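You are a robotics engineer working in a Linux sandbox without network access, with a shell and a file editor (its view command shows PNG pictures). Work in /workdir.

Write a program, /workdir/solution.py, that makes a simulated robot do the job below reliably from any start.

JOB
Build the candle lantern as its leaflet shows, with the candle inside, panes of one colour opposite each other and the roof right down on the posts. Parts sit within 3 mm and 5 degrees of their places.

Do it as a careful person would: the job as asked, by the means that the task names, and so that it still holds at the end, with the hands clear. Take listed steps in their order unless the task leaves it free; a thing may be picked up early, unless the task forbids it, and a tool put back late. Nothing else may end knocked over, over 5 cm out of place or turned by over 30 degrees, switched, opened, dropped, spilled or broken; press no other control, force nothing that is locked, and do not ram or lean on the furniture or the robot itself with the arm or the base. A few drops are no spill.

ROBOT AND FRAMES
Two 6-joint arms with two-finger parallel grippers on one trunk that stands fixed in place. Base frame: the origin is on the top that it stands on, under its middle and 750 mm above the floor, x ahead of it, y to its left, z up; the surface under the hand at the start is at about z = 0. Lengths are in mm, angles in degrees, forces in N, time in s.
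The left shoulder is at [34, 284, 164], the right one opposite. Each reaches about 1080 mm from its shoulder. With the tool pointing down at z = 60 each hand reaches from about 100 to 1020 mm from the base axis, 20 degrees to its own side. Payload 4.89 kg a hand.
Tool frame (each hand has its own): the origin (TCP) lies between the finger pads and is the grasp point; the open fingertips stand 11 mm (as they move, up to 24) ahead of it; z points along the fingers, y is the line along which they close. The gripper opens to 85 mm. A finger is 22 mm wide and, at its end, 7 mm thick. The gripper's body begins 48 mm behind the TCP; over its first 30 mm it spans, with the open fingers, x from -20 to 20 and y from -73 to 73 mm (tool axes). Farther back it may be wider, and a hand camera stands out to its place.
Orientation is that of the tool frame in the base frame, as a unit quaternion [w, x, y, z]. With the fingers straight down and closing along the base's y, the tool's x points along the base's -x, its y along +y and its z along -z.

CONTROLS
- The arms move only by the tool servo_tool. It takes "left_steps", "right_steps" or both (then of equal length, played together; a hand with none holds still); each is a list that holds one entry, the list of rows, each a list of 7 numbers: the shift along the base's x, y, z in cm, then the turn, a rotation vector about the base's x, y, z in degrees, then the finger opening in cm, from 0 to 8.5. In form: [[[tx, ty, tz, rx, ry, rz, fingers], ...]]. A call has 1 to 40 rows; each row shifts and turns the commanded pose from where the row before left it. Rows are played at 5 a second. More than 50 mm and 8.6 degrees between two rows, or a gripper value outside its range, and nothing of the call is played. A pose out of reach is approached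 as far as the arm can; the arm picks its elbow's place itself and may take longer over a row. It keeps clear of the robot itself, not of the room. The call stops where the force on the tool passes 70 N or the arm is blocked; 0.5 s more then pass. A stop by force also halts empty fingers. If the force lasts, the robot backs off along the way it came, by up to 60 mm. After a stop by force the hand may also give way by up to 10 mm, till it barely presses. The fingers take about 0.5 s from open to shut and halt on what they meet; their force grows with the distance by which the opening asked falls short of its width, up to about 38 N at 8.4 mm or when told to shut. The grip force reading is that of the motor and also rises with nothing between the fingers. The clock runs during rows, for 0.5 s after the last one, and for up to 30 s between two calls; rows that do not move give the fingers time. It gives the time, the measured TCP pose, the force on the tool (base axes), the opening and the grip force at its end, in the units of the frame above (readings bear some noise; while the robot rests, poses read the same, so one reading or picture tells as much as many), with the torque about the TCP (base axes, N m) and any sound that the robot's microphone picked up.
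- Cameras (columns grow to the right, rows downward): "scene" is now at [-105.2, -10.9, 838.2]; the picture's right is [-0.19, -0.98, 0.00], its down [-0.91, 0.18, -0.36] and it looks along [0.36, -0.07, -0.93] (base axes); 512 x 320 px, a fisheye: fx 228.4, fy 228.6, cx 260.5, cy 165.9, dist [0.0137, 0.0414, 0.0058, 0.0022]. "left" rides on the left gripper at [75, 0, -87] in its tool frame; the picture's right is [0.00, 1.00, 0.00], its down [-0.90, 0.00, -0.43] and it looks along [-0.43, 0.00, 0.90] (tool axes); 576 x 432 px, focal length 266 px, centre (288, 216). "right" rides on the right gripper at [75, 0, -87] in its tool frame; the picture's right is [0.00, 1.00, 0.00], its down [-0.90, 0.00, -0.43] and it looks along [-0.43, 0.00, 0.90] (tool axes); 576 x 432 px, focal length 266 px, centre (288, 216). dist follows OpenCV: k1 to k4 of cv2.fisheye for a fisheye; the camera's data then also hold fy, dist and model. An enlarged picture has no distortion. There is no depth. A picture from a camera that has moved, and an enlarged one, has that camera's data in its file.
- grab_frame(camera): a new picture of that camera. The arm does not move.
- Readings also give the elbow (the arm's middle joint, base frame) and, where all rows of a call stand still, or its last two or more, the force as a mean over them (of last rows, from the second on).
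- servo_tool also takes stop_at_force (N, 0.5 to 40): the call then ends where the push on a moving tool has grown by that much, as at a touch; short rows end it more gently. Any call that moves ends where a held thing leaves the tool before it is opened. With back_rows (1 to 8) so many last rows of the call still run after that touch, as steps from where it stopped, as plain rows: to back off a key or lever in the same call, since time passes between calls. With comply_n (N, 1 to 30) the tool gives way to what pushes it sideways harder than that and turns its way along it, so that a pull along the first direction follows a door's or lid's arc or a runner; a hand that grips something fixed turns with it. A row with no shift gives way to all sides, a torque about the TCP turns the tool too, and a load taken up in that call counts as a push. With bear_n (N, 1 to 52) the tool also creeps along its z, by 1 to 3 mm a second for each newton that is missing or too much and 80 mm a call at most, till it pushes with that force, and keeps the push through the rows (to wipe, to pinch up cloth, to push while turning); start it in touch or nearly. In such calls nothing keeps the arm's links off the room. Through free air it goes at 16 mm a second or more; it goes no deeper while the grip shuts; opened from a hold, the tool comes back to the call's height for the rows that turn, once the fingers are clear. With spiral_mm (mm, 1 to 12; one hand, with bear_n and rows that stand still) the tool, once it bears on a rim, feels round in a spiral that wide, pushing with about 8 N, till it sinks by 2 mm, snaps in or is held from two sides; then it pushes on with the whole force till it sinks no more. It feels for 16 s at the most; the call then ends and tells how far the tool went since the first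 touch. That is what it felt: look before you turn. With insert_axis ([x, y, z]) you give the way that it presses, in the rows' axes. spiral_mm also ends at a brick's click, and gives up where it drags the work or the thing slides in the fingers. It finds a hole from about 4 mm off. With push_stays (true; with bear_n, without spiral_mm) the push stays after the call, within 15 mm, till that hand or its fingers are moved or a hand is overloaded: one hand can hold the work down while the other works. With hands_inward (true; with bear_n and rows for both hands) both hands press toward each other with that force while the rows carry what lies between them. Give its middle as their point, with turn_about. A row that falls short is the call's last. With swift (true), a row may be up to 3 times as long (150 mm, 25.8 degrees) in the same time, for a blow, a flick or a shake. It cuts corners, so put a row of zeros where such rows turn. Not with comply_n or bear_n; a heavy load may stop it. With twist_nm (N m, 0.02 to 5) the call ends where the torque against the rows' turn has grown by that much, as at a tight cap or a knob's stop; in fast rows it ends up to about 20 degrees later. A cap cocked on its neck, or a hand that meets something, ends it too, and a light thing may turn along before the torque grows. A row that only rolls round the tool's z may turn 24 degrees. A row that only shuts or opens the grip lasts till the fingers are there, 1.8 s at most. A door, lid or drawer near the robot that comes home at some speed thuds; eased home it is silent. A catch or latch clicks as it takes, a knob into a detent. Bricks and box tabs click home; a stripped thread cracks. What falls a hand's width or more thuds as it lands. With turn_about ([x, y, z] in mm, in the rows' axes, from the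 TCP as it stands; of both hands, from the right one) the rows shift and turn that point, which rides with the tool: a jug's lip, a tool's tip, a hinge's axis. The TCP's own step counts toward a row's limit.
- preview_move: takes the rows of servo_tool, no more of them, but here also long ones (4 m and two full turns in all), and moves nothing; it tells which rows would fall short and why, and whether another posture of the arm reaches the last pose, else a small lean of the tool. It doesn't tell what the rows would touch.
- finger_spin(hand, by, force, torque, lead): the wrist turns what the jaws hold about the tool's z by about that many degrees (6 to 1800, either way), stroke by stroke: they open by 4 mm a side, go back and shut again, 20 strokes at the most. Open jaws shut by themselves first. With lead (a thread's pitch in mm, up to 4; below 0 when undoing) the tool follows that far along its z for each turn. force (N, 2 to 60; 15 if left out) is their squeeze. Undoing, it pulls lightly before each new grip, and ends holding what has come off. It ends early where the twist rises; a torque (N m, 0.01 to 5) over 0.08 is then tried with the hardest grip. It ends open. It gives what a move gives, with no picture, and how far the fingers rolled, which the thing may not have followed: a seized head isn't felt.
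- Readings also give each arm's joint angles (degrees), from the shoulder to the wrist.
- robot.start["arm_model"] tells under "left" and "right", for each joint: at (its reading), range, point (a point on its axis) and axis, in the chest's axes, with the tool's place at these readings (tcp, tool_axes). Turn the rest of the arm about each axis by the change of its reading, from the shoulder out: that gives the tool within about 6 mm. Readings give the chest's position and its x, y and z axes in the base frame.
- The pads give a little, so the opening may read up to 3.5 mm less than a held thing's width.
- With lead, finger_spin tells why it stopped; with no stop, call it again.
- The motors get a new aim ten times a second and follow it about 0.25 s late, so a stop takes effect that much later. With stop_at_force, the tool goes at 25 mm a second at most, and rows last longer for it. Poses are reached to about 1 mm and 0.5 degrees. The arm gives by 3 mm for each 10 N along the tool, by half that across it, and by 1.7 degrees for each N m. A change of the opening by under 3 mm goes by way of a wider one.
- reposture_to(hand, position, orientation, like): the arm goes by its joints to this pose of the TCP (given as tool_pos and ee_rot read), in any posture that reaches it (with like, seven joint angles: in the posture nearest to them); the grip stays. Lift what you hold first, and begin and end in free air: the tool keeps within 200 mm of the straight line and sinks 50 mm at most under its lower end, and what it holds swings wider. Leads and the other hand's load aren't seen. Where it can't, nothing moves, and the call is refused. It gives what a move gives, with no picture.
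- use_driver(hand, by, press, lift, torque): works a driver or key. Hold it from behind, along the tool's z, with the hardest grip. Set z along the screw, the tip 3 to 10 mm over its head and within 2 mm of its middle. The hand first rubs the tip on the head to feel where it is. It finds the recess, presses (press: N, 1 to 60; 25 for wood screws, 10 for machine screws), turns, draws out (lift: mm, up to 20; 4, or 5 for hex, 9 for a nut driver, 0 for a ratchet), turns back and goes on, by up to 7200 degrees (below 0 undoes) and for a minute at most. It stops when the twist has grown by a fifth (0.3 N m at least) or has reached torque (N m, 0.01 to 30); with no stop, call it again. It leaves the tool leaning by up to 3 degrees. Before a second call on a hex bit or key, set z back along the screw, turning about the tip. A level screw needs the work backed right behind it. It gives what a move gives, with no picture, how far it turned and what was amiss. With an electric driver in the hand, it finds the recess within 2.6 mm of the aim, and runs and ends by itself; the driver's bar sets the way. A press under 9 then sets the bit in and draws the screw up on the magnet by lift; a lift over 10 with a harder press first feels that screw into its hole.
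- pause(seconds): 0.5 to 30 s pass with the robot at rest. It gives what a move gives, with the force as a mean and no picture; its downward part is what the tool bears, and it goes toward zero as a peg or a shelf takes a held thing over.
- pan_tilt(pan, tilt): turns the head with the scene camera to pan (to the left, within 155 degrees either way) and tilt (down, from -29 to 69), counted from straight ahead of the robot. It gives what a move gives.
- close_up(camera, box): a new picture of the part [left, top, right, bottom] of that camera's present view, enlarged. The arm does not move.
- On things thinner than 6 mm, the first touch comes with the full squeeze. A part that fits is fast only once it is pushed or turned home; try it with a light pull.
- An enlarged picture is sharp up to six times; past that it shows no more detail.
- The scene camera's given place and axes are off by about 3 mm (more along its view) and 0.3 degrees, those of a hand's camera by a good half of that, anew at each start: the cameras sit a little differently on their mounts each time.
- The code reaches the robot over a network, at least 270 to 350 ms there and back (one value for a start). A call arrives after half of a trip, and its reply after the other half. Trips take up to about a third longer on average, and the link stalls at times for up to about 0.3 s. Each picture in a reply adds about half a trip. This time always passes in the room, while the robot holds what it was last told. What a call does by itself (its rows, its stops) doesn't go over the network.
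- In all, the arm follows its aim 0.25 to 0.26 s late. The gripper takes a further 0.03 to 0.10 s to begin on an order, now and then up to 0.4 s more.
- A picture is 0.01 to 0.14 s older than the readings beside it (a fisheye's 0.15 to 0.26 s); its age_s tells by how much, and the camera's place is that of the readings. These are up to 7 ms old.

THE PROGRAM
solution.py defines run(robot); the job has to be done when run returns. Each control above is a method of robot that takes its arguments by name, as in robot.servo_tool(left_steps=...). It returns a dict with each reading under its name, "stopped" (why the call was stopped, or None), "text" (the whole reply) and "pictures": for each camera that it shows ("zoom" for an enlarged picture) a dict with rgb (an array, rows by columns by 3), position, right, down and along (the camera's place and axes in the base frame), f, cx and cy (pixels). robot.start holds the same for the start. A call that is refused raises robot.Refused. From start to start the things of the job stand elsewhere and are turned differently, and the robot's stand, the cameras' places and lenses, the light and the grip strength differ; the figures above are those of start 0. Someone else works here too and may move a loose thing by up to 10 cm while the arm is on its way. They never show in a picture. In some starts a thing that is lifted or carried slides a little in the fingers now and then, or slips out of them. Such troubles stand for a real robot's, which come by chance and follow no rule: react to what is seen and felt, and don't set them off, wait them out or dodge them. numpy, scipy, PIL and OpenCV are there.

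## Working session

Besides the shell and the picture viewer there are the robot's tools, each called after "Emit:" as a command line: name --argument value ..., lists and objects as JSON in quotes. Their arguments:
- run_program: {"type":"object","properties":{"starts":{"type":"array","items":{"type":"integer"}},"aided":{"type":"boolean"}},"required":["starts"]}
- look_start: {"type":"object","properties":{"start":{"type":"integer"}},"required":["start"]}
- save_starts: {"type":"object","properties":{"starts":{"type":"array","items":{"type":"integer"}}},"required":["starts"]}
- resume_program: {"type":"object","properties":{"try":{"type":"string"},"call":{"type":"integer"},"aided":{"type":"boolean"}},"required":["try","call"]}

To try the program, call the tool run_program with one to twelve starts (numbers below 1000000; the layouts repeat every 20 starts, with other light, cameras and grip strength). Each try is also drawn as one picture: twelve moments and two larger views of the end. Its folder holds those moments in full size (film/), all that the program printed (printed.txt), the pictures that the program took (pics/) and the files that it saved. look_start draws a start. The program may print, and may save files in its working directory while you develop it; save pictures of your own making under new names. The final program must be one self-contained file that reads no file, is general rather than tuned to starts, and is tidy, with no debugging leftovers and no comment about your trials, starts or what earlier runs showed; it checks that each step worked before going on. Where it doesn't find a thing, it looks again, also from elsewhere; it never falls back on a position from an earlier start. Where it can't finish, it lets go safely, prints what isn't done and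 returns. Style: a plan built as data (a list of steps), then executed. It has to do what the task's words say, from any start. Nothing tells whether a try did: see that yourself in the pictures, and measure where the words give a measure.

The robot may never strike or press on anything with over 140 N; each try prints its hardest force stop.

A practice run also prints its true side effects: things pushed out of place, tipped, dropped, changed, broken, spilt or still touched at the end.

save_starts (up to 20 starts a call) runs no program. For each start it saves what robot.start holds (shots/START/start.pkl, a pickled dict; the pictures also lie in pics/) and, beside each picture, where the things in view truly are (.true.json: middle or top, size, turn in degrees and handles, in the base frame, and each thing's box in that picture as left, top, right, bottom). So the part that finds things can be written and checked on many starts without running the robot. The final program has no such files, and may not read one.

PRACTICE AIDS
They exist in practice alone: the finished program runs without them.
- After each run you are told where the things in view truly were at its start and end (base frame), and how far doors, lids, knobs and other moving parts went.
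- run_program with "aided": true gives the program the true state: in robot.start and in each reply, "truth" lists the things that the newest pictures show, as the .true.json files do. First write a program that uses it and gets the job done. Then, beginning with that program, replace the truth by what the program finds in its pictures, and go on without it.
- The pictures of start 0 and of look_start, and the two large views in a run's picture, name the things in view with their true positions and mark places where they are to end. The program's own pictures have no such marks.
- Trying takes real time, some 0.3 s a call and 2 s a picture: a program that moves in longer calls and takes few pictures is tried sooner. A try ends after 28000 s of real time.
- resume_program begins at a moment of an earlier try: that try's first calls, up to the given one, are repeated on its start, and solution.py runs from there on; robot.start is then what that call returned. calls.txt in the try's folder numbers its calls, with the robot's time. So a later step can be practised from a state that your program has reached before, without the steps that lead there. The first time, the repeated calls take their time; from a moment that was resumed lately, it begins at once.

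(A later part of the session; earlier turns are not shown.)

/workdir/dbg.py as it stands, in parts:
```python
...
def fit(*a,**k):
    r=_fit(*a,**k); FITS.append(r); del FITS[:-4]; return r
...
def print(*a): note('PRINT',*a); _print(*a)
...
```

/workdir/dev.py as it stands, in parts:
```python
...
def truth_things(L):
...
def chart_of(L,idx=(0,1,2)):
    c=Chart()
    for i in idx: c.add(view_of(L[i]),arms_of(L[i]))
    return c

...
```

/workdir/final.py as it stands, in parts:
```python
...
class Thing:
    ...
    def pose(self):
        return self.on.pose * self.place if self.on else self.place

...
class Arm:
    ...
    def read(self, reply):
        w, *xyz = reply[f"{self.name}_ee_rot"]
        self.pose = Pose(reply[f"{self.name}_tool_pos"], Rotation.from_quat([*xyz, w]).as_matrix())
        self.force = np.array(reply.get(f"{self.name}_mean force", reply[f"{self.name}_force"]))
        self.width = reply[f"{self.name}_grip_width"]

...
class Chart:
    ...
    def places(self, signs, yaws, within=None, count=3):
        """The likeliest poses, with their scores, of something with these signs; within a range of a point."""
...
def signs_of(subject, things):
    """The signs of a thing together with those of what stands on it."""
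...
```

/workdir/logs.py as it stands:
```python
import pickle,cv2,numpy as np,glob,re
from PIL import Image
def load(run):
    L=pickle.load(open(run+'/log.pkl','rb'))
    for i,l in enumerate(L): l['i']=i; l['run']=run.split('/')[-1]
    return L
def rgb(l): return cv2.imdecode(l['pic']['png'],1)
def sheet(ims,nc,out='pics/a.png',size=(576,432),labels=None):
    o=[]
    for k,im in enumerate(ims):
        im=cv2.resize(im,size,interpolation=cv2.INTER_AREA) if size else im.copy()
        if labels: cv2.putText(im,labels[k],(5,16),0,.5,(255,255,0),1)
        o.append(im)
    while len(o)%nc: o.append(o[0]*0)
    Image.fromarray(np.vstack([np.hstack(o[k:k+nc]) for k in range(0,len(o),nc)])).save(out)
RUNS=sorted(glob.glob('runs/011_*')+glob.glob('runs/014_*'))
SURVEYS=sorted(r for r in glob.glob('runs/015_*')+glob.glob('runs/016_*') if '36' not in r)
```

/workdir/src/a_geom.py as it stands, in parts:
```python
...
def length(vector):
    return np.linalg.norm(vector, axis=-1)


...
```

```bash
cd /workdir; cat dbg.py; cat dev.py; cat ed.py; cat t4.py; cat t12.py; cat layouts.txt; ls runs | tail -40
```

```text
# ======== debug layer ========
import pickle, time, traceback
LOG=[]; NOTES=[]; CTX={'tag':'','room':None,'step':''}
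TN={'lantern base':BASE,'post block':BLOCK,'pane block':RACK,'lantern candle':CANDLE,'lantern roof':ROOF,'lantern post':POST,'lantern pane':PANE}
def note(*a):
    s=' '.join(str(np.round(x,1)) if isinstance(x,(np.ndarray,float)) else str(x) for x in a)
    NOTES.append(f"[{len(LOG)-1} t={CTX.get('t',0):.0f}] "+s)
class Spy:
    def __init__(s,r): s.r=r; s.start=r.start; s.Refused=r.Refused
    def __getattr__(s,n):
        f=getattr(s.r,n)
        def call(**k):
            rep=f(**k); CTX['t']=rep.get('t',CTX.get('t',0))
            if n in('grab_frame','close_up'):
                room=CTX['room']; pic=list(rep['pictures'].values())[0]
                h={a.name:a for a in room.arms}.get(k['camera'])
                d={q:v for q,v in pic.items() if q!='rgb'}; d['png']=cv2.imencode('.png',pic['rgb'])[1]
                things=[(t.kind.name,t.colour,t.pose.p,t.pose.R,'arm' if isinstance(t.on,Arm) else t.on and t.on.kind.name) for t in room.things]
                LOG.append(dict(tag=CTX['tag'],step=CTX['step'],hand=h and h.name,tool=h and (h.pose.p,h.pose.R),width=h and h.width,pic=d,truth=rep.get('truth',[]),things=things,
                    arms=[(a.pose.p,a.pose.R) for a in room.arms],mount=h and (h.mount.p,h.mount.R),keys=list(rep)[:40] if len(LOG)<4 else None))
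            elif n=='servo_tool' and rep['stopped'] and 'as much as was asked' not in rep['stopped']: note('STOPPED',rep['stopped'][:150])
            return rep
        return call
def true_of(t):
    c=[u for u in LOG[-1]['truth'] if TN.get(u['name']) is t.kind] if LOG else []
    return min(c,key=lambda u:length(u['centre']-t.middle)) if c else None
def err(t,R=np.eye(3)):
    u=true_of(t)
    return 'unseen' if u is None else f"{np.round((t.middle-u['centre'])@R,1)} yaw {wrap(t.pose.yaw-u['yaw'],t.kind.symmetry)*(t.kind is not CANDLE):.1f} tilt {u['tilt']}"
def wrap_method(cls,name,before=None,after=None,static=False):
    f=getattr(cls,name)
    def g(*a,**k):
        old=CTX['tag']
        if before: before(*a,**k)
        try: r=f(*a,**k)
        finally: CTX['tag']=old
        if after: after(r,*a,**k)
        return r
    setattr(cls,name,staticmethod(g) if static else g)
def tag(s):
    def b(*a,**k): CTX['tag']=s
    return b
_fit=fit; FITS=[]
def fit(*a,**k):
    r=_fit(*a,**k); FITS.append(r); del FITS[:-4]; return r
wrap_method(Eyes,'survey',tag('survey'),lambda r,s,*a:note('survey',np.array(s.room.sides),[(t.kind.name[-4:],np.round(t.pose.p[:2]).tolist(),round(t.pose.yaw)) for t in s.room.things if not t.on],[t.colour[:1] for t in s.room.kit if t.kind is PANE]))
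wrap_method(Eyes,'calibrate',tag('cal'),lambda r,s,arm:note('cal',arm.name,(CAMERA_MOUNT.inverse()*arm.mount).p,[round(float(f.support),2) for f in FITS],err(s.room.base)))
_track=Eyes.track
def track(s,view,t):
    p=t.place
    try: _track(s,view,t)
    finally: note(' track',CTX['tag'],t.kind.name[-5:],[round(float(f.support),2) for f in FITS[-2:]],len(FITS[-1].edges.points) if FITS[-1].edges else 0,'moved',float(length(t.place.p-p.p)),'err',err(t,turn(Z*hand_angles(view.tool)[0])))
Eyes.track=track
_confirm=Eyes.confirm
def confirm(s,view,t):
    try: _confirm(s,view,t)
    finally: note(' confirm',t.kind.name[-5:],round(float(FITS[-1].support),2),float(length(FITS[-1].pose.p-t.pose.p)))
Eyes.confirm=confirm
_slide=Eyes.follow_slide
def slide(s,view,t,side=False):
    u=true_of(t); R=view.tool.R; e0=u and (u['centre']-t.middle)@R; p=t.pose.p; _slide(s,view,t,side); f=FITS[-1]
    note(' slide',t.kind.name,'lean',round(hand_angles(view.tool)[1]),'true',e0,'tilt',u and u['tilt'],'fit',((f.pose.p-p)@R)[::2],round(float(f.support),2),'used',float(length(t.pose.p-p)),'w',t.on.width)
Eyes.follow_slide=slide
def b_take(s,arm,part,place,hold):
    CTX['tag']='take'; note('TAKE',part.kind.name,arm.name,part.pose.p[:2],np.round(hand_angles(Thing(part.kind,place,part.on).pose*hold)),'h',hold.p[2])
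wrap_method(Builder,'take',b_take)
wrap_method(Builder,'put',tag('put'))
wrap_method(Builder,'check',tag('check'),lambda r,s,arm,part:note(' check',part.kind.name,round(float(FITS[-1].support),2),FITS[-1].pose.p-part.pose.p,'err',err(part)))
wrap_method(Builder,'insert',None,lambda r,arm,kind,goal:note(' insert' if r<min(.6*kind.depth,25) else ' JAM',kind.name,(arm.pose.p-goal.p)@turn(Z*hand_angles(goal)[0]),arm.force),static=True)
def b_step(s,step): CTX['step']=step.text
wrap_method(Builder,'carry_out',b_step)
_init=Room.__init__
def init(s,robot): _init(s,robot); CTX['room']=s
Room.__init__=init
_print=print
def print(*a): note('PRINT',*a); _print(*a)
_run=run
def run(robot):
    try: _run(Spy(robot))
    except Exception: note(traceback.format_exc()); _print(traceback.format_exc()[-600:])
    finally:
        note('cpu',time.process_time())
        pickle.dump(LOG,open('log.pkl','wb')); open('notes.txt','w').write('\n'.join(NOTES)+'\n')
import glob,time
for f in sorted(glob.glob('src/[a-i]_*.py')): exec(open(f).read())
from logs import *
KINDS={k.name:k for k in (BASE,BLOCK,RACK,CANDLE,POST,PANE,ROOF)}
TN={'lantern base':BASE,'post block':BLOCK,'pane block':RACK,'lantern candle':CANDLE,'lantern roof':ROOF,'lantern post':POST,'lantern pane':PANE}
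def picof(l): return dict(l['pic'],rgb=rgb(l))
import types
def arm_of(l,mounts=None):
    if not l['hand']: return None
    return types.SimpleNamespace(pose=Pose(*l['tool']),width=l['width'],mount=(mounts or {}).get(l['hand'],CAMERA_MOUNT))
def view_of(l,mounts=None): return View(picof(l),arm_of(l,mounts))
def things_of(l):
    out=[];by={}
    for name,col,p,R,on in l['things']:
        P=Pose(p,R); t=Thing(KINDS[name],P,None,col); t.held=on=='arm'
        if on in by: t.on=by[on]; t.place=by[on].pose.inverse()*P
        out.append(t); by.setdefault(name,t)
    return out
def truth_pose(l,kind,near):
    c=[t for t in l['truth'] if TN.get(t['name']) is kind]
    if not c: return None
    t=min(c,key=lambda t:length(np.array(t['centre'][:2])-near[:2]))
    return upright(*t['centre'][:2],t['foot_top_z'][0],t['yaw'])
def draw(l,f,gamma=.6):
    im=(255*(rgb(l)/255.)**gamma).astype(np.uint8); e=f.edges
    if e is None: return im
    m=e.misses(f.pose)
    for uv,w,d in zip(e.view.project(f.pose(e.points)),e.weights,m):
        cv2.circle(im,tuple(int(round(c)) for c in uv),1,(0,255,0) if w>.5 and abs(d)<1.5 else (255,0,255),-1)
    return im
def mounts_of(L,verbose=False):
    M={}
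    for h in('left','right'):
        C=[l for l in L if l['tag']=='cal' and l['hand']==h]
        if not C: continue
        M[h]=CAMERA_MOUNT; T=things_of(C[0]); p0=T[0].pose
        for span in (8,2):
            F=[fit(view_of(l,M),T,T[0],[span,span,0,0,0,span*.6]) for l in C]
            M[h],T[0].place=adjust_mount(CAMERA_MOUNT,F); d=CAMERA_MOUNT.inverse()*M[h]; p=T[0].place
        if verbose:
            print(L[0]['run'],h,np.round([f.support for f in F],2),np.round(d.p,1),np.round(turn_vector(d.R),2),'base',np.round(p.p-p0.p,2)[:2],round(p.yaw-p0.yaw,2),
                 [round(float(np.median(abs(f.edges.misses(p,f.edges.view.tool*M[h])))),2) for f in F])
    return M
import os
def all_mounts(redo=False):
    if redo or not os.path.exists('mounts.pkl'):
        pickle.dump({r:{h:(m.p,m.R) for h,m in mounts_of(load(r),True).items()} for r in RUNS},open('mounts.pkl','wb'))
    return {r:{h:Pose(*m) for h,m in M.items()} for r,M in pickle.load(open('mounts.pkl','rb')).items()}
def truth_things(L):
    d={}
    for l in L:
        for t in l['truth']: d.setdefault(t['name'],{})[tuple(t['centre'])]=t
    T={k:list(v.values()) for k,v in d.items()}; tp=lambda t: upright(*t['centre'][:2],0,t['yaw'])
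    mean=lambda n: upright(*np.mean([t['centre'][:2] for t in T[n]],0),0,T[n][0]['yaw'])
    base=Thing(BASE,tp(T['lantern base'][0])); block=Thing(BLOCK,mean('lantern post'))
    rack=Thing(RACK,tp(T['pane block'][0]) if 'pane block' in T else mean('lantern pane'))
    return [base,block,rack,Thing(CANDLE,tp(T['lantern candle'][0])),Thing(ROOF,tp(T['lantern roof'][0]))]+[Thing(POST,s,block) for s in BLOCK_SOCKETS]+[Thing(PANE,s,rack,c) for s,c in zip(RACK_SLOTS,('amber','blue','blue','amber'))]
ST=pickle.load(open('shots/0/start.pkl','rb'))
def arms_of(l):
    A=[Arm(types.SimpleNamespace(start=ST),n) for n in('left','right')]
    for a,p in zip(A,l['arms']): a.pose=Pose(*p); a.width=85
    return A
def chart_of(L,idx=(0,1,2)):
    c=Chart()
    for i in idx: c.add(view_of(L[i]),arms_of(L[i]))
    return c

def view2(l):
    a=l['hand'] and types.SimpleNamespace(pose=Pose(*l['tool']),width=l['width'],mount=Pose(*l['mount']))
    return View(picof(l),a)
def sub(f,a,b,n=1):
    s=open(f).read(); assert a in s,(f,a); open(f,'w').write(s.replace(a,b,n))
exec(open('dev.py').read())
import json,sys
class Fake:
    class Refused(Exception): pass
    def __init__(s,i): s.start=pickle.load(open(f'shots/{i}/start.pkl','rb'))
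    def preview_move(s,**k): return {'text':'every row is in reach'}
def truth(i):
    d={}
    for f in glob.glob(f'shots/{i}/pics/*.true.json'):
        for t in json.load(open(f))['things']: d.setdefault(t['name'],{})[tuple(t['centre'])]=t
    return {k:list(v.values()) for k,v in d.items()}
WALL={0:-592,4:-640,8:-592,1:-640,2:-640,11:-588,17:-740,16:-840}
def setup(i):
    b=Builder(Fake(i)); room=b.room; T=truth(i); tp=lambda t: upright(*t['centre'][:2],0,t['yaw'])
    base,block,rack,candle,roof=room.kit[:5]
    base.place=tp(T['lantern base'][0])
    P=np.array([t['centre'] for t in T['lantern post']]).mean(0); block.place=upright(P[0],P[1],0,T['lantern post'][0]['yaw'])
    if 'pane block' in T: rack.place=tp(T['pane block'][0])
    elif i==0: rack.place=upright(248.5,-295,0,-82)
    else:
        P=np.array([t['centre'] for t in T['lantern pane']]).mean(0); rack.place=upright(P[0],P[1],0,T['lantern pane'][0]['yaw'])
    candle.place=tp(T['lantern candle'][0]); roof.place=tp(T['lantern roof'][0])
    for t,c in zip(room.kit[-4:],('amber','blue','blue','amber')): t.colour=c
    room.sides=[min(room.sides[0],WALL.get(i,-540)),736]
    for arm in room.arms: arm.aim=arm.pose=room.rests(arm)[1]
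    return b
def plan(b):
    room=b.room; out=[]
    for step in PLAN:
        seats=[s for s in step.seats if all(length(s.p-p.place.p)>1 for p in b.built)]
        parts=[t for t in room.kit if (t.kind,t.colour)==(step.kind,step.colour) and t not in b.built]
        for part in parts:
            r=room.choose(b.options(part,seats))
            if r: break
        b.built.append(part)
        if r is None: out.append(f'{step.kind.name}:NONE{np.round(part.pose.p[:2])}'); part.on=b.base; part.place=seats[0]; continue
        (a,c),rest=r; arm=a.arm; o=room.other(arm); o.aim=o.pose=rest; hold=a.note[1]
        out.append(f'{step.kind.name[:2]}:{arm.name[0]}{hand_angles(hold)[1]:.0f}{"^" if hold.p[2]>step.kind.grip_height+10 else ""}/{-o.side*o.stance(rest)[0]:.0f}')
        part.on=b.base; part.place=c.note[0]; arm.aim=arm.pose=room.rests(arm)[1]
    return out
if __name__=='__main__':
  for i in map(int,sys.argv[1:]):
    b=setup(i); t0=time.time(); print(i,' '.join(plan(b)),f'front {b.room.front:.0f} {time.time()-t0:.1f}s',flush=True)
exec(open('dev.py').read())
for r in SURVEYS:
    L=load(r); T=truth_things(L); t0=time.time(); c=chart_of(L); out=[]
    for t in T[:5]:
        P=c.places(signs_of(t,T),range(0,t.kind.symmetry,6) if t.kind is not CANDLE else [0],count=2); true=t.place; res=[]
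        own=[t]+[u for u in T if u.on is t]
        for p,s in P:
            t.place=p; F=[fit(v,own,t,[12,12,0,0,0,0 if t.kind is CANDLE else 14]) for v,_,_ in c.views]
            f=max(F,key=lambda f:f.support*min(1,len(f.edges.points)/40) if f.edges else 0); res.append((s,f))
        t.place=true; f=res[0][1]
        e=length(f.pose.p-t.pose.p); dy=wrap(f.pose.yaw-t.pose.yaw,t.kind.symmetry)*(t.kind is not CANDLE)
        out.append(f"{t.kind.name[-4:]} {e:2.0f}/{dy:2.0f} {res[0][0]:.2f} {f.support:.2f};{res[1][0]:.2f} {res[1][1].support:.2f}")
    print(r[-2:],'|'.join(out),f'{time.time()-t0:.1f}')
--- 0 [525.8, 195.5, 343.5] [566.5, -417.9, 296.8] [-11.2, 68.8] [-105.2  -10.9  838.2] [0.1, -0.2, 163.7]
   lantern base [313, -35, 14] [116, 116, 28] 158.0 
   lantern post [357, 99, 69] [18, 18, 119] -91.0 
   lantern post [358, 159, 69] [18, 18, 119] -91.0 
   lantern post [298, 159, 69] [18, 18, 119] -91.0 
   lantern post [297, 99, 69] [18, 18, 119] -91.0 
   lantern pane [225, -298, 56] [70, 3, 96] -82.0 
   lantern pane [320, -286, 56] [70, 3, 96] -82.0 
   lantern pane [272, -292, 56] [70, 3, 96] -82.0 
   lantern candle [188, -136, 28] [40, 40, 55] -6.0 
   lantern roof [154, 138, 32] [107, 107, 64] 171.0 
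   wick rod [369, 366, 71] [15, 15, 126] 90.0 
   lantern leaflet [595, -35, 133] [420, 193, 265] -89.0 
   wick rod [313, 368, 71] [15, 15, 126] 90.0 
   wick rod [367, 422, 71] [15, 15, 126] 90.0 
   post block [328, 129, 14] [104, 104, 28] -91.0 
   rod block [340, 395, 20] [100, 100, 40] -90.0 
--- 1 [474.3, 16.1, 285.5] [518.7, -474.7, 277.0] [11.9, 68.8] [-105.3   11.5  838.2] [0.0, -0.1, 164.1]
   lantern base [224, -156, 14] [116, 116, 28] 69.0 
   lantern post [409, 89, 69] [18, 18, 119] -99.0 
   lantern post [418, 148, 69] [18, 18, 119] -99.0 
   lantern post [359, 157, 69] [18, 18, 119] -99.0 
   lantern post [349, 98, 69] [18, 18, 119] -99.0 
   lantern pane [325, -327, 56] [70, 3, 96] -67.0 
   lantern pane [280, -345, 56] [70, 3, 96] -67.0 
   lantern candle [22, -205, 28] [40, 40, 55] -174.0 
   lantern roof [244, 40, 32] [107, 107, 64] -174.0 
   lantern leaflet [509, -206, 133] [420, 193, 265] -81.0 
   post block [384, 123, 14] [104, 104, 28] -99.0 
   pane block [258, -354, 13] [92, 192, 26] -67.0 
--- 2 [558.0, 57.1, 259.1] [522.8, -375.6, 319.6] [13.6, 68.5] [-105.4   13.2  838.4] [-0.1, -0.0, 164.1]
   lantern base [387, -57, 14] [116, 116, 28] 111.0 
   lantern post [402, 104, 69] [18, 18, 119] -80.0 
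   lantern post [392, 163, 69] [18, 18, 119] -80.0 
   lantern post [333, 153, 69] [18, 18, 119] -80.0 
   lantern post [343, 94, 69] [18, 18, 119] -80.0 
   lantern pane [310, -305, 56] [70, 3, 96] -116.0 
   lantern pane [354, -326, 56] [70, 3, 96] -116.0 
   lantern pane [440, -367, 56] [70, 3, 96] -116.0 
   lantern pane [397, -346, 56] [70, 3, 96] -116.0 
   lantern candle [200, -170, 28] [40, 40, 55] 65.0 
   lantern roof [174, 33, 32] [107, 107, 64] 38.0 
   lantern leaflet [610, -52, 133] [420, 193, 265] -88.0 
   post block [367, 129, 14] [104, 104, 28] -80.0 
   wick rod [419, 316, 71] [15, 15, 126] 90.0 
   pane block [375, -336, 13] [92, 192, 26] -116.0 
   rod block [390, 345, 20] [100, 100, 40] -90.0 
--- 3 [485.0, 282.0, 303.4] [534.3, -171.8, 248.6] [-11.9, 58.3] [-92.9 -14.1 849.6] [0.1, 0.1, 164.2]
   lantern base [170, 19, 14] [116, 116, 28] 77.0 
   lantern post [348, 179, 69] [18, 18, 119] -85.0 
   lantern post [343, 239, 69] [18, 18, 119] -85.0 
   lantern post [283, 234, 69] [18, 18, 119] -85.0 
   lantern post [288, 174, 69] [18, 18, 119] -85.0 
< truncated lines 267-279 >
...7, -112, 14] [116, 116, 28] -26.0 
   lantern post [444, 103, 69] [18, 18, 119] -66.0 
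   lantern post [420, 158, 69] [18, 18, 119] -66.0 
   lantern post [365, 133, 69] [18, 18, 119] -66.0 
   lantern post [390, 78, 69] [18, 18, 119] -66.0 
   lantern pane [331, -300, 56] [70, 3, 96] -96.0 
   lantern pane [379, -305, 56] [70, 3, 96] -96.0 
   lantern pane [475, -315, 56] [70, 3, 96] -96.0 
   lantern pane [427, -310, 56] [70, 3, 96] -96.0 
   lantern candle [240, -192, 28] [40, 40, 55] -146.0 
   lantern roof [231, 112, 32] [107, 107, 64] -84.0 
   lantern leaflet [643, -101, 133] [420, 193, 265] -88.0 
   pane block [403, -307, 13] [92, 192, 26] -96.0 
   post block [405, 118, 14] [104, 104, 28] -66.0 
   wick rod [419, 316, 71] [15, 15, 126] 90.0 
   wick rod [417, 372, 71] [15, 15, 126] 90.0 
--- 5 [528.6, 188.2, 292.4] [513.0, -227.4, 331.0] [26.3, 62.7] [-103.1   28.1  844.5] [0.1, -0.0, 163.8]
   lantern base [402, -76, 14] [116, 116, 28] -9.0 
   lantern post [401, 164, 69] [18, 18, 119] -127.0 
   lantern post [437, 212, 69] [18, 18, 119] -127.0 
   lantern post [388, 248, 69] [18, 18, 119] -127.0 
   lantern post [353, 200, 69] [18, 18, 119] -127.0 
   lantern pane [273, -253, 56] [70, 3, 96] -78.0 
   lantern pane [320, -243, 56] [70, 3, 96] -78.0 
   lantern pane [414, -223, 56] [70, 3, 96] -78.0 
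   lantern pane [367, -233, 56] [70, 3, 96] -78.0 
   lantern candle [166, -104, 28] [40, 40, 55] -80.0 
   lantern roof [102, 112, 32] [107, 107, 64] -1.0 
   lantern leaflet [587, -10, 133] [420, 193, 265] -91.0 
   post block [395, 206, 14] [104, 104, 28] -127.0 
   pane block [343, -238, 13] [92, 192, 26] -78.0 
   rod block [340, 445, 20] [100, 100, 40] -90.0 
--- 6 [598.1, 242.4, 339.1] [514.8, -222.7, 294.7] [18.6, 68.1] [-106.1   18.1  838.9] [-0.1, -0.0, 164.1]
   lantern base [311, 25, 14] [116, 116, 28] -13.0 
   lantern post [410, 225, 69] [18, 18, 119] -59.0 
   lantern post [379, 277, 69] [18, 18, 119] -59.0 
   lantern post [328, 245, 69] [18, 18, 119] -59.0 
   lantern post [359, 194, 69] [18, 18, 119] -59.0 
   lantern pane [334, -231, 56] [70, 3, 96] -96.0 
   lantern pane [382, -236, 56] [70, 3, 96] -96.0 
   lantern pane [477, -246, 56] [70, 3, 96] -96.0 
   lantern pane [429, -241, 56] [70, 3, 96] -96.0 
   lantern candle [251, -95, 28] [40, 40, 55] 119.0 
   lantern roof [148, 70, 32] [107, 107, 64] 106.0 
   pane block [405, -238, 13] [92, 192, 26] -96.0 
   lantern leaflet [625, -25, 133] [420, 193, 265] -89.0 
   post block [369, 235, 14] [104, 104, 28] -59.0 
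   rod block [390, 445, 20] [100, 100, 40] -90.0 
--- 7 [532.1, 177.4, 251.1] [503.7, -247.2, 319.0] [-5.1, 68.8] [-104.3   -5.   838.2] [-0.1, -0.1, 164.1]
   lantern base [284, -32, 14] [116, 116, 28] 49.0 
   lantern post [413, 101, 69] [18, 18, 119] -112.0 
   lantern post [436, 156, 69] [18, 18, 119] -112.0 
   lantern post [380, 179, 69] [18, 18, 119] -112.0 
   lantern post [358, 123, 69] [18, 18, 119] -112.0 
   lantern pane [288, -209, 56] [70, 3, 96] -125.0 
   lantern pane [328, -237, 56] [70, 3, 96] -125.0 
   lantern pane [407, -292, 56] [70, 3, 96] -125.0 
   lantern pane [367, -264, 56] [70, 3, 96] -125.0 
   lantern candle [160, -69, 28] [40, 40, 55] -28.0 
   lantern roof [143, 151, 32] [107, 107, 64] -58.0 
   post block [397, 140, 14] [104, 104, 28] -112.0 
   lantern leaflet [585, -56, 133] [420, 193, 265] -92.0 
   pane block [348, -251, 13] [92, 192, 26] -125.0 
   wick rod [311, 472, 71] [15, 15, 126] 90.0 
   rod block [340, 445, 20] [100, 100, 40] -90.0 
--- 8 [579.5, 138.5, 331.4] [540.0, -297.8, 354.1] [-18.1, 68.8] [-106.9  -17.5  838.2] [0.1, 0.1, 164.0]
   lantern base [289, -70, 14] [116, 116, 28] 4.0 
   lantern post [415, 142, 69] [18, 18, 119] -97.0 
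   lantern post [422, 201, 69] [18, 18, 119] -97.0 
   lantern post [363, 208, 69] [18, 18, 119] -97.0 
   lantern post [356, 149, 69] [18, 18, 119] -97.0 
   lantern pane [201, -330, 56] [70, 3, 96] -63.0 
   lantern pane [244, -309, 56] [70, 3, 96] -63.0 
   lantern pane [329, -265, 56] [70, 3, 96] -63.0 
   lantern pane [286, -287, 56] [70, 3, 96] -63.0 
   lantern candle [143, -149, 28] [40, 40, 55] 76.0 
   lantern roof [182, 98, 32] [107, 107, 64] -7.0 
   lantern leaflet [542, -173, 133] [420, 193, 265] -76.0 
   post block [389, 175, 14] [104, 104, 28] -97.0 
   wick rod [313, 368, 71] [15, 15, 126] 90.0 
   pane block [265, -298, 13] [92, 192, 26] -63.0 
--- 9 [474.7, 299.1, 307.7] [571.8, -178.1, 312.5] [21.3, 54.7] [-92.5  26.4 853.9] [-0.1, 0.0, 164.1]
   lantern base [412, -20, 14] [116, 116, 28] 141.0 
   lantern post [433, 210, 69] [18, 18, 119] -84.0 
   lantern post [427, 270, 69] [18, 18, 119] -84.0 
   lantern post [368, 264, 69] [18, 18, 119] -84.0 
   lantern post [374, 204, 69] [18, 18, 119] -84.0 
   lantern pane [298, -194, 56] [70, 3, 96] -109.0 
   lantern pane [343, -210, 56] [70, 3, 96] -109.0 
   lantern pane [434, -242, 56] [70, 3, 96] -109.0 
   lantern pane [388, -226, 56] [70, 3, 96] -109.0 
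   lantern candle [195, -4, 28] [40, 40, 55] 58.0 
   lantern roof [210, 226, 32] [107, 107, 64] -60.0 
   wick rod [419, 416, 71] [15, 15, 126] 90.0 
   wick rod [363, 418, 71] [15, 15, 126] 90.0 
   wick rod [417, 472, 71] [15, 15, 126] 90.0 
   wick rod [361, 472, 71] [15, 15, 126] 90.0 
   lantern leaflet [623, 13, 133] [420, 193, 265] -85.0 
--- 10 [521.7, 206.3, 285.1] [469.9, -306.7, 272.2] [-29.5, 65.8] [-108.   -29.5  841.1] [0.2, 0.1, 163.9]
   lantern base [264, -40, 14] [116, 116, 28] -60.0 
   lantern post [286, 106, 69] [18, 18, 119] -88.0 
   lantern post [283, 166, 69] [18, 18, 119] -88.0 
   lantern post [223, 164, 69] [18, 18, 119] -88.0 
   lantern post [226, 104, 69] [18, 18, 119] -88.0 
   lantern pane [174, -242, 56] [70, 3, 96] -97.0 
   lantern pane [221, -248, 56] [70, 3, 96] -97.0 
   lantern pane [317, -259, 56] [70, 3, 96] -97.0 
   lantern pane [269, -253, 56] [70, 3, 96] -97.0 
   lantern candle [80, -68, 28] [40, 40, 55] 102.0 
   lantern roof [55, 129, 32] [107, 107, 64] 166.0 
   lantern leaflet [473, -30, 133] [420, 193, 265] -93.0 
   pane block [245, -250, 13] [92, 192, 26] -97.0 
   wick rod [269, 416, 71] [15, 15, 126] 90.0 
   post block [254, 135, 14] [104, 104, 28] -88.0 
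   wick rod [267, 472, 71] [15, 15, 126] 90.0 
--- 11 [549.8, 112.1, 290.3] [445.7, -340.6, 304.0] [19.4, 68.8] [-107.3   18.5  838.1] [0.0, -0.0, 164.0]
   lantern base [219, -89, 14] [116, 116, 28] -140.0 
   lantern post [355, 76, 69] [18, 18, 119] -93.0 
   lantern post [358, 136, 69] [18, 18, 119] -93.0 
   lantern post [298, 140, 69] [18, 18, 119] -93.0 
   lantern post [295, 80, 69] [18, 18, 119] -93.0 
   lantern pane [226, -261, 56] [70, 3, 96] -89.0 
   lantern pane [274, -260, 56] [70, 3, 96] -89.0 
   lantern pane [370, -258, 56] [70, 3, 96] -89.0 
   lantern pane [322, -259, 56] [70, 3, 96] -89.0 
   lantern candle [119, -227, 28] [40, 40, 55] -38.0 
   lantern roof [170, 167, 32] [107, 107, 64] -106.0 
   lantern leaflet [516, -86, 133] [420, 193, 265] -88.0 
   pane block [298, -260, 13] [92, 192, 26] -89.0 
   post block [327, 108, 14] [104, 104, 28] -93.0 
--- 12 [527.1, 192.0, 274.5] [599.1, -270.4, 281.0] [-24.3, 57.0] [-96.2 -28.9 851.1] [-0.1, -0.2, 164.2]
   lantern base [369, -26, 14] [116, 116, 28] -123.0 
   lantern post [403, 194, 69] [18, 18, 119] -87.0 
   lantern post [399, 253, 69] [18, 18, 119] -87.0 
   lantern post [340, 250, 69] [18, 18, 119] -87.0 
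   lantern post [343, 190, 69] [18, 18, 119] -87.0 
   lantern pane [256, -265, 56] [70, 3, 96] -86.0 
   lantern pane [303, -261, 56] [70, 3, 96] -86.0 
   lantern pane [399, -254, 56] [70, 3, 96] -86.0 
   lantern pane [351, -258, 56] [70, 3, 96] -86.0 
   lantern candle [122, -96, 28] [40, 40, 55] -124.0 
   lantern roof [87, 136, 32] [107, 107, 64] 121.0 
   lantern leaflet [597, -59, 133] [420, 193, 265] -92.0 
   post block [371, 222, 14] [104, 104, 28] -87.0 
   wick rod [369, 416, 71] [15, 15, 126] 90.0 
   wick rod [313, 418, 71] [15, 15, 126] 90.0 
   wick rod [367, 472, 71] [15, 15, 126] 90.0 
--- 13 [614.7, 241.7, 307.6] [513.3, -226.4, 299.5] [33.5, 68.8] [-113.3   30.8  838.2] [-0.1, -0.1, 164.1]
   lantern base [418, -29, 14] [116, 116, 28] 152.0 
   lantern post [458, 223, 69] [18, 18, 119] -68.0 
   lantern post [435, 279, 69] [18, 18, 119] -68.0 
   lantern post [379, 256, 69] [18, 18, 119] -68.0 
   lantern post [402, 200, 69] [18, 18, 119] -68.0 
   lantern pane [276, -211, 56] [70, 3, 96] -99.0 
   lantern pane [324, -219, 56] [70, 3, 96] -99.0 
   lantern pane [418, -234, 56] [70, 3, 96] -99.0 
   lantern pane [371, -226, 56] [70, 3, 96] -99.0 
   lantern candle [259, 19, 28] [40, 40, 55] 30.0 
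   lantern roof [139, 91, 32] [107, 107, 64] -149.0 
   lantern leaflet [629, -81, 133] [420, 193, 265] -86.0 
   pane block [347, -222, 13] [92, 192, 26] -99.0 
   post block [418, 240, 14] [104, 104, 28] -68.0 
   rod block [390, 445, 20] [100, 100, 40] -90.0 
--- 14 [604.4, 175.7, 247.8] [530.5, -294.3, 338.5] [28.1, 57.0] [-98.3  32.9 851.1] [0.1, 0.0, 164.1]
   lantern base [394, -44, 14] [116, 116, 28] 171.0 
   lantern post [451, 122, 69] [18, 18, 119] -93.0 
   lantern post [455, 182, 69] [18, 18, 119] -93.0 
   lantern post [395, 185, 69] [18, 18, 119] -93.0 
   lantern post [392, 126, 69] [18, 18, 119] -93.0 
   lantern pane [236, -220, 56] [70, 3, 96] -87.0 
   lantern pane [284, -217, 56] [70, 3, 96] -87.0 
   lantern pane [380, -212, 56] [70, 3, 96] -87.0 
   lantern pane [332, -215, 56] [70, 3, 96] -87.0 
   lantern candle [283, -120, 28] [40, 40, 55] 62.0 
   lantern roof [207, 38, 32] [107, 107, 64] 132.0 
   lantern leaflet [612, -38, 133] [420, 193, 265] -89.0 
   post block [423, 154, 14] [104, 104, 28] -93.0 
   pane block [308, -216, 13] [92, 192, 26] -87.0 
   rod block [390, 445, 20] [100, 100, 40] -90.0 
--- 15 [537.3, 162.6, 254.3] [508.3, -237.8, 244.7] [-2.7, 57.1] [-90.2  -3.3 851.1] [-0.1, 0.0, 164.1]
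   lantern base [373, -24, 14] [116, 116, 28] -100.0 
   lantern post [464, 116, 69] [18, 18, 119] -83.0 
   lantern post [457, 175, 69] [18, 18, 119] -83.0 
   lantern post [398, 169, 69] [18, 18, 119] -83.0 
   lantern post [405, 109, 69] [18, 18, 119] -83.0 
   lantern pane [261, -257, 56] [70, 3, 96] -88.0 
   lantern pane [309, -255, 56] [70, 3, 96] -88.0 
   lantern pane [405, -252, 56] [70, 3, 96] -88.0 
   lantern pane [357, -254, 56] [70, 3, 96] -88.0 
   lantern candle [215, -26, 28] [40, 40, 55] -67.0 
   lantern roof [189, 146, 32] [107, 107, 64] 103.0 
   post block [431, 142, 14] [104, 104, 28] -83.0 
   lantern leaflet [620, -23, 133] [420, 193, 265] -87.0 
   pane block [333, -254, 13] [92, 192, 26] -88.0 
   wick rod [419, 416, 71] [15, 15, 126] 90.0 
   rod block [390, 445, 20] [100, 100, 40] -90.0 
--- 16 [559.7, -38.6, 305.1] [310.0, -771.6, 300.2] [-36.9, 68.8] [-115.2  -33.7  838.2] [0.0, 0.2, 164.0]
   lantern base [401, -282, 14] [116, 116, 28] 144.0 
   lantern post [451, -111, 69] [18, 18, 119] -93.0 
   lantern post [454, -51, 69] [18, 18, 119] -93.0 
   lantern post [394, -48, 69] [18, 18, 119] -93.0 
   lantern post [391, -108, 69] [18, 18, 119] -93.0 
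   lantern pane [269, -553, 56] [70, 3, 96] -66.0 
   lantern pane [313, -534, 56] [70, 3, 96] -66.0 
   lantern pane [401, -495, 56] [70, 3, 96] -66.0 
   lantern pane [357, -515, 56] [70, 3, 96] -66.0 
   lantern candle [223, -273, 28] [40, 40, 55] 58.0 
   lantern roof [93, -236, 32] [107, 107, 64] 100.0 
   wick rod [419, 116, 71] [15, 15, 126] 90.0 
   lantern leaflet [619, -227, 133] [420, 193, 265] -88.0 
   wick rod [417, 172, 71] [15, 15, 126] 90.0 
   post block [423, -80, 14] [104, 104, 28] -93.0 
   rod block [390, 145, 20] [100, 100, 40] -90.0 
--- 17 [561.0, -1.4, 343.6] [429.1, -539.5, 343.3] [-8.7, 68.8] [-104.7   -8.5  838.2] [0.1, 0.1, 163.8]
   lantern base [426, -249, 14] [116, 116, 28] -86.0 
   lantern post [444, -57, 69] [18, 18, 119] -69.0 
   lantern post [423, -1, 69] [18, 18, 119] -69.0 
   lantern post [366, -22, 69] [18, 18, 119] -69.0 
   lantern post [387, -78, 69] [18, 18, 119] -69.0 
   lantern pane [283, -437, 56] [70, 3, 96] -108.0 
   lantern pane [374, -466, 56] [70, 3, 96] -108.0 
   lantern pane [329, -452, 56] [70, 3, 96] -108.0 
   lantern candle [264, -285, 28] [40, 40, 55] -141.0 
   lantern roof [109, -153, 32] [107, 107, 64] -57.0 
   lantern leaflet [631, -220, 133] [420, 193, 265] -92.0 
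   wick rod [419, 216, 71] [15, 15, 126] 90.0 
   pane block [306, -444, 13] [92, 192, 26] -108.0 
   post block [405, -39, 14] [104, 104, 28] -69.0 
   wick rod [417, 272, 71] [15, 15, 126] 90.0 
   rod block [390, 245, 20] [100, 100, 40] -90.0 
--- 18 [524.6, 199.0, 317.0] [501.9, -250.6, 339.7] [11.1, 58.0] [-92.4  13.3 850. ] [0.1, -0.1, 164.0]
   lantern base [370, 15, 14] [116, 116, 28] -39.0 
   lantern post [462, 156, 69] [18, 18, 119] -98.0 
   lantern post [470, 216, 69] [18, 18, 119] -98.0 
   lantern post [411, 224, 69] [18, 18, 119] -98.0 
   lantern post [402, 165, 69] [18, 18, 119] -98.0 
   lantern pane [260, -264, 56] [70, 3, 96] -74.0 
   lantern pane [306, -250, 56] [70, 3, 96] -74.0 
   lantern pane [398, -223, 56] [70, 3, 96] -74.0 
   lantern pane [352, -237, 56] [70, 3, 96] -74.0 
   lantern candle [349, -121, 28] [40, 40, 55] -49.0 
   lantern roof [144, 96, 32] [107, 107, 64] 20.0 
   lantern leaflet [635, 55, 133] [420, 193, 265] -91.0 
   post block [436, 190, 14] [104, 104, 28] -98.0 
   wick rod [419, 416, 71] [15, 15, 126] 90.0 
   wick rod [417, 472, 71] [15, 15, 126] 90.0 
   pane block [329, -243, 13] [92, 192, 26] -74.0 
--- 19 [586.7, 337.4, 343.4] [634.1, -260.2, 300.8] [-20.6, 68.8] [-107.6  -19.7  838.2] [-0.1, 0.2, 164.1]
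   lantern base [406, -39, 14] [116, 116, 28] -124.0 
   lantern post [421, 199, 69] [18, 18, 119] -114.0 
   lantern post [446, 254, 69] [18, 18, 119] -114.0 
   lantern post [391, 279, 69] [18, 18, 119] -114.0 
   lantern post [366, 224, 69] [18, 18, 119] -114.0 
   lantern pane [246, -250, 56] [70, 3, 96] -69.0 
   lantern pane [291, -233, 56] [70, 3, 96] -69.0 
   lantern pane [381, -199, 56] [70, 3, 96] -69.0 
   lantern pane [336, -216, 56] [70, 3, 96] -69.0 
   lantern candle [275, -37, 28] [40, 40, 55] 75.0 
   lantern roof [184, 164, 32] [107, 107, 64] 76.0 
   wick rod [419, 416, 71] [15, 15, 126] 90.0 
   wick rod [417, 472, 71] [15, 15, 126] 90.0 
   wick rod [363, 418, 71] [15, 15, 126] 90.0 
   lantern leaflet [629, 107, 133] [420, 193, 265] -89.0 
   wick rod [361, 472, 71] [15, 15, 126] 90.0 
014_start4
014_start5
014_start6
014_start7
015_start20
015_start22
015_start23
015_start24
015_start25
015_start26
015_start27
015_start28
015_start29
015_start30
015_start31
015_start41
016_start32
016_start33
016_start34
016_start35
016_start36
016_start37
016_start38
016_start39
018_start100
018_start102
018_start103
018_start107
019_start101
019_start104
019_start105
019_start106
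019_start108
019_start109
019_start110
019_start111
019_start113
019_start116
019_start117
019_start118
```

```bash
cd /workdir; cat logs.py; cat > t24.py <<'EOF'
exec(open('dev.py').read())
import sys
for r in sys.argv[1:]:
    L=load('runs/'+r); S=[i for i,l in enumerate(L) if l['tag']=='survey'][:12]
    T=truth_things(L); t=T[3]; true=t.place
    for n in (3,6,9,12):
        if n>len(S): break
        c=chart_of(L,S[:n])
        P=c.places(signs_of(t,T),[0],count=4)
        print(r,n,'true',true.p[:2],[(p.p[:2].tolist(),round(float(s),2)) for p,s in P])
        t.place=true
        F=[fit(v,T,t,[12,12,0,0,0,0]) for v,_,_ in c.views]
        print('   ',[(round(float(f.support),2),len(f.edges.points) if f.edges else 0,round(float(length(f.pose.p-true.p)))) for f in F])
EOF
python3 t24.py 019_start118 019_start106
```

```text
import pickle,cv2,numpy as np,glob,re
from PIL import Image
def load(run):
    L=pickle.load(open(run+'/log.pkl','rb'))
    for i,l in enumerate(L): l['i']=i; l['run']=run.split('/')[-1]
    return L
def rgb(l): return cv2.imdecode(l['pic']['png'],1)
def sheet(ims,nc,out='pics/a.png',size=(576,432),labels=None):
    o=[]
    for k,im in enumerate(ims):
        im=cv2.resize(im,size,interpolation=cv2.INTER_AREA) if size else im.copy()
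        if labels: cv2.putText(im,labels[k],(5,16),0,.5,(255,255,0),1)
        o.append(im)
    while len(o)%nc: o.append(o[0]*0)
    Image.fromarray(np.vstack([np.hstack(o[k:k+nc]) for k in range(0,len(o),nc)])).save(out)
RUNS=sorted(glob.glob('runs/011_*')+glob.glob('runs/014_*'))
SURVEYS=sorted(r for r in glob.glob('runs/015_*')+glob.glob('runs/016_*') if '36' not in r)
019_start118 3 true [ 349. -121.] [([348.0, -120.0], 0.96), ([144.0, -472.0], 0.82), ([544.0, 472.0], 0.79), ([84.0, -284.0], 0.79)]
    [(0.85, 26, 10), (0.93, 27, 3), (0.73, 30, 0)]
019_start118 6 true [ 349. -121.] [([348.0, -120.0], 0.94), ([144.0, -472.0], 0.82), ([84.0, -280.0], 0.81), ([544.0, 472.0], 0.78)]
    [(0.85, 26, 10), (0.93, 27, 3), (0.73, 30, 0), (0.0, 0, 0), (0.89, 19, 5), (0.73, 30, 1)]
019_start118 9 true [ 349. -121.] [([348.0, -120.0], 0.94), ([84.0, -280.0], 0.82), ([144.0, -472.0], 0.82), ([544.0, 472.0], 0.77)]
    [(0.85, 26, 10), (0.93, 27, 3), (0.73, 30, 0), (0.0, 0, 0), (0.89, 19, 5), (0.73, 30, 1), (0.92, 24, 9), (0.89, 19, 4), (0.77, 30, 0)]
019_start118 12 true [ 349. -121.] [([348.0, -120.0], 0.95), ([144.0, -472.0], 0.79), ([544.0, 472.0], 0.77), ([536.0, 152.0], 0.73)]
    [(0.85, 26, 10), (0.93, 27, 3), (0.73, 30, 0), (0.0, 0, 0), (0.89, 19, 5), (0.73, 30, 1), (0.92, 24, 9), (0.89, 19, 4), (0.77, 30, 0), (0.78, 27, 8), (0.82, 22, 4), (0.73, 30, 1)]
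019_start106 3 true [251. -95.] [([252.0, -92.0], 0.94), ([148.0, -476.0], 0.81), ([512.0, -116.0], 0.78), ([84.0, -280.0], 0.76)]
    [(0.62, 32, 5), (0.93, 28, 2), (0.8, 30, 1)]
019_start106 6 true [251. -95.] [([252.0, -92.0], 0.95), ([148.0, -476.0], 0.81), ([84.0, -280.0], 0.79), ([512.0, -116.0], 0.75)]
    [(0.62, 32, 5), (0.93, 28, 2), (0.8, 30, 1), (0.0, 0, 0), (0.0, 0, 0), (0.8, 30, 1)]
019_start106 9 true [251. -95.] [([252.0, -92.0], 0.95), ([148.0, -476.0], 0.81), ([84.0, -280.0], 0.79), ([544.0, 476.0], 0.75)]
    [(0.62, 32, 5), (0.93, 28, 2), (0.8, 30, 1), (0.0, 0, 0), (0.0, 0, 0), (0.8, 30, 1), (0.55, 33, 6), (0.0, 0, 0), (0.73, 30, 0)]
019_start106 12 true [251. -95.] [([252.0, -92.0], 0.95), ([148.0, -476.0], 0.79), ([544.0, 472.0], 0.76), ([512.0, -116.0], 0.72)]
    [(0.62, 32, 5), (0.93, 28, 2), (0.8, 30, 1), (0.0, 0, 0), (0.0, 0, 0), (0.8, 30, 1), (0.55, 33, 6), (0.0, 0, 0), (0.73, 30, 0), (0.57, 30, 2), (0.96, 28, 2), (0.8, 30, 1)]
```

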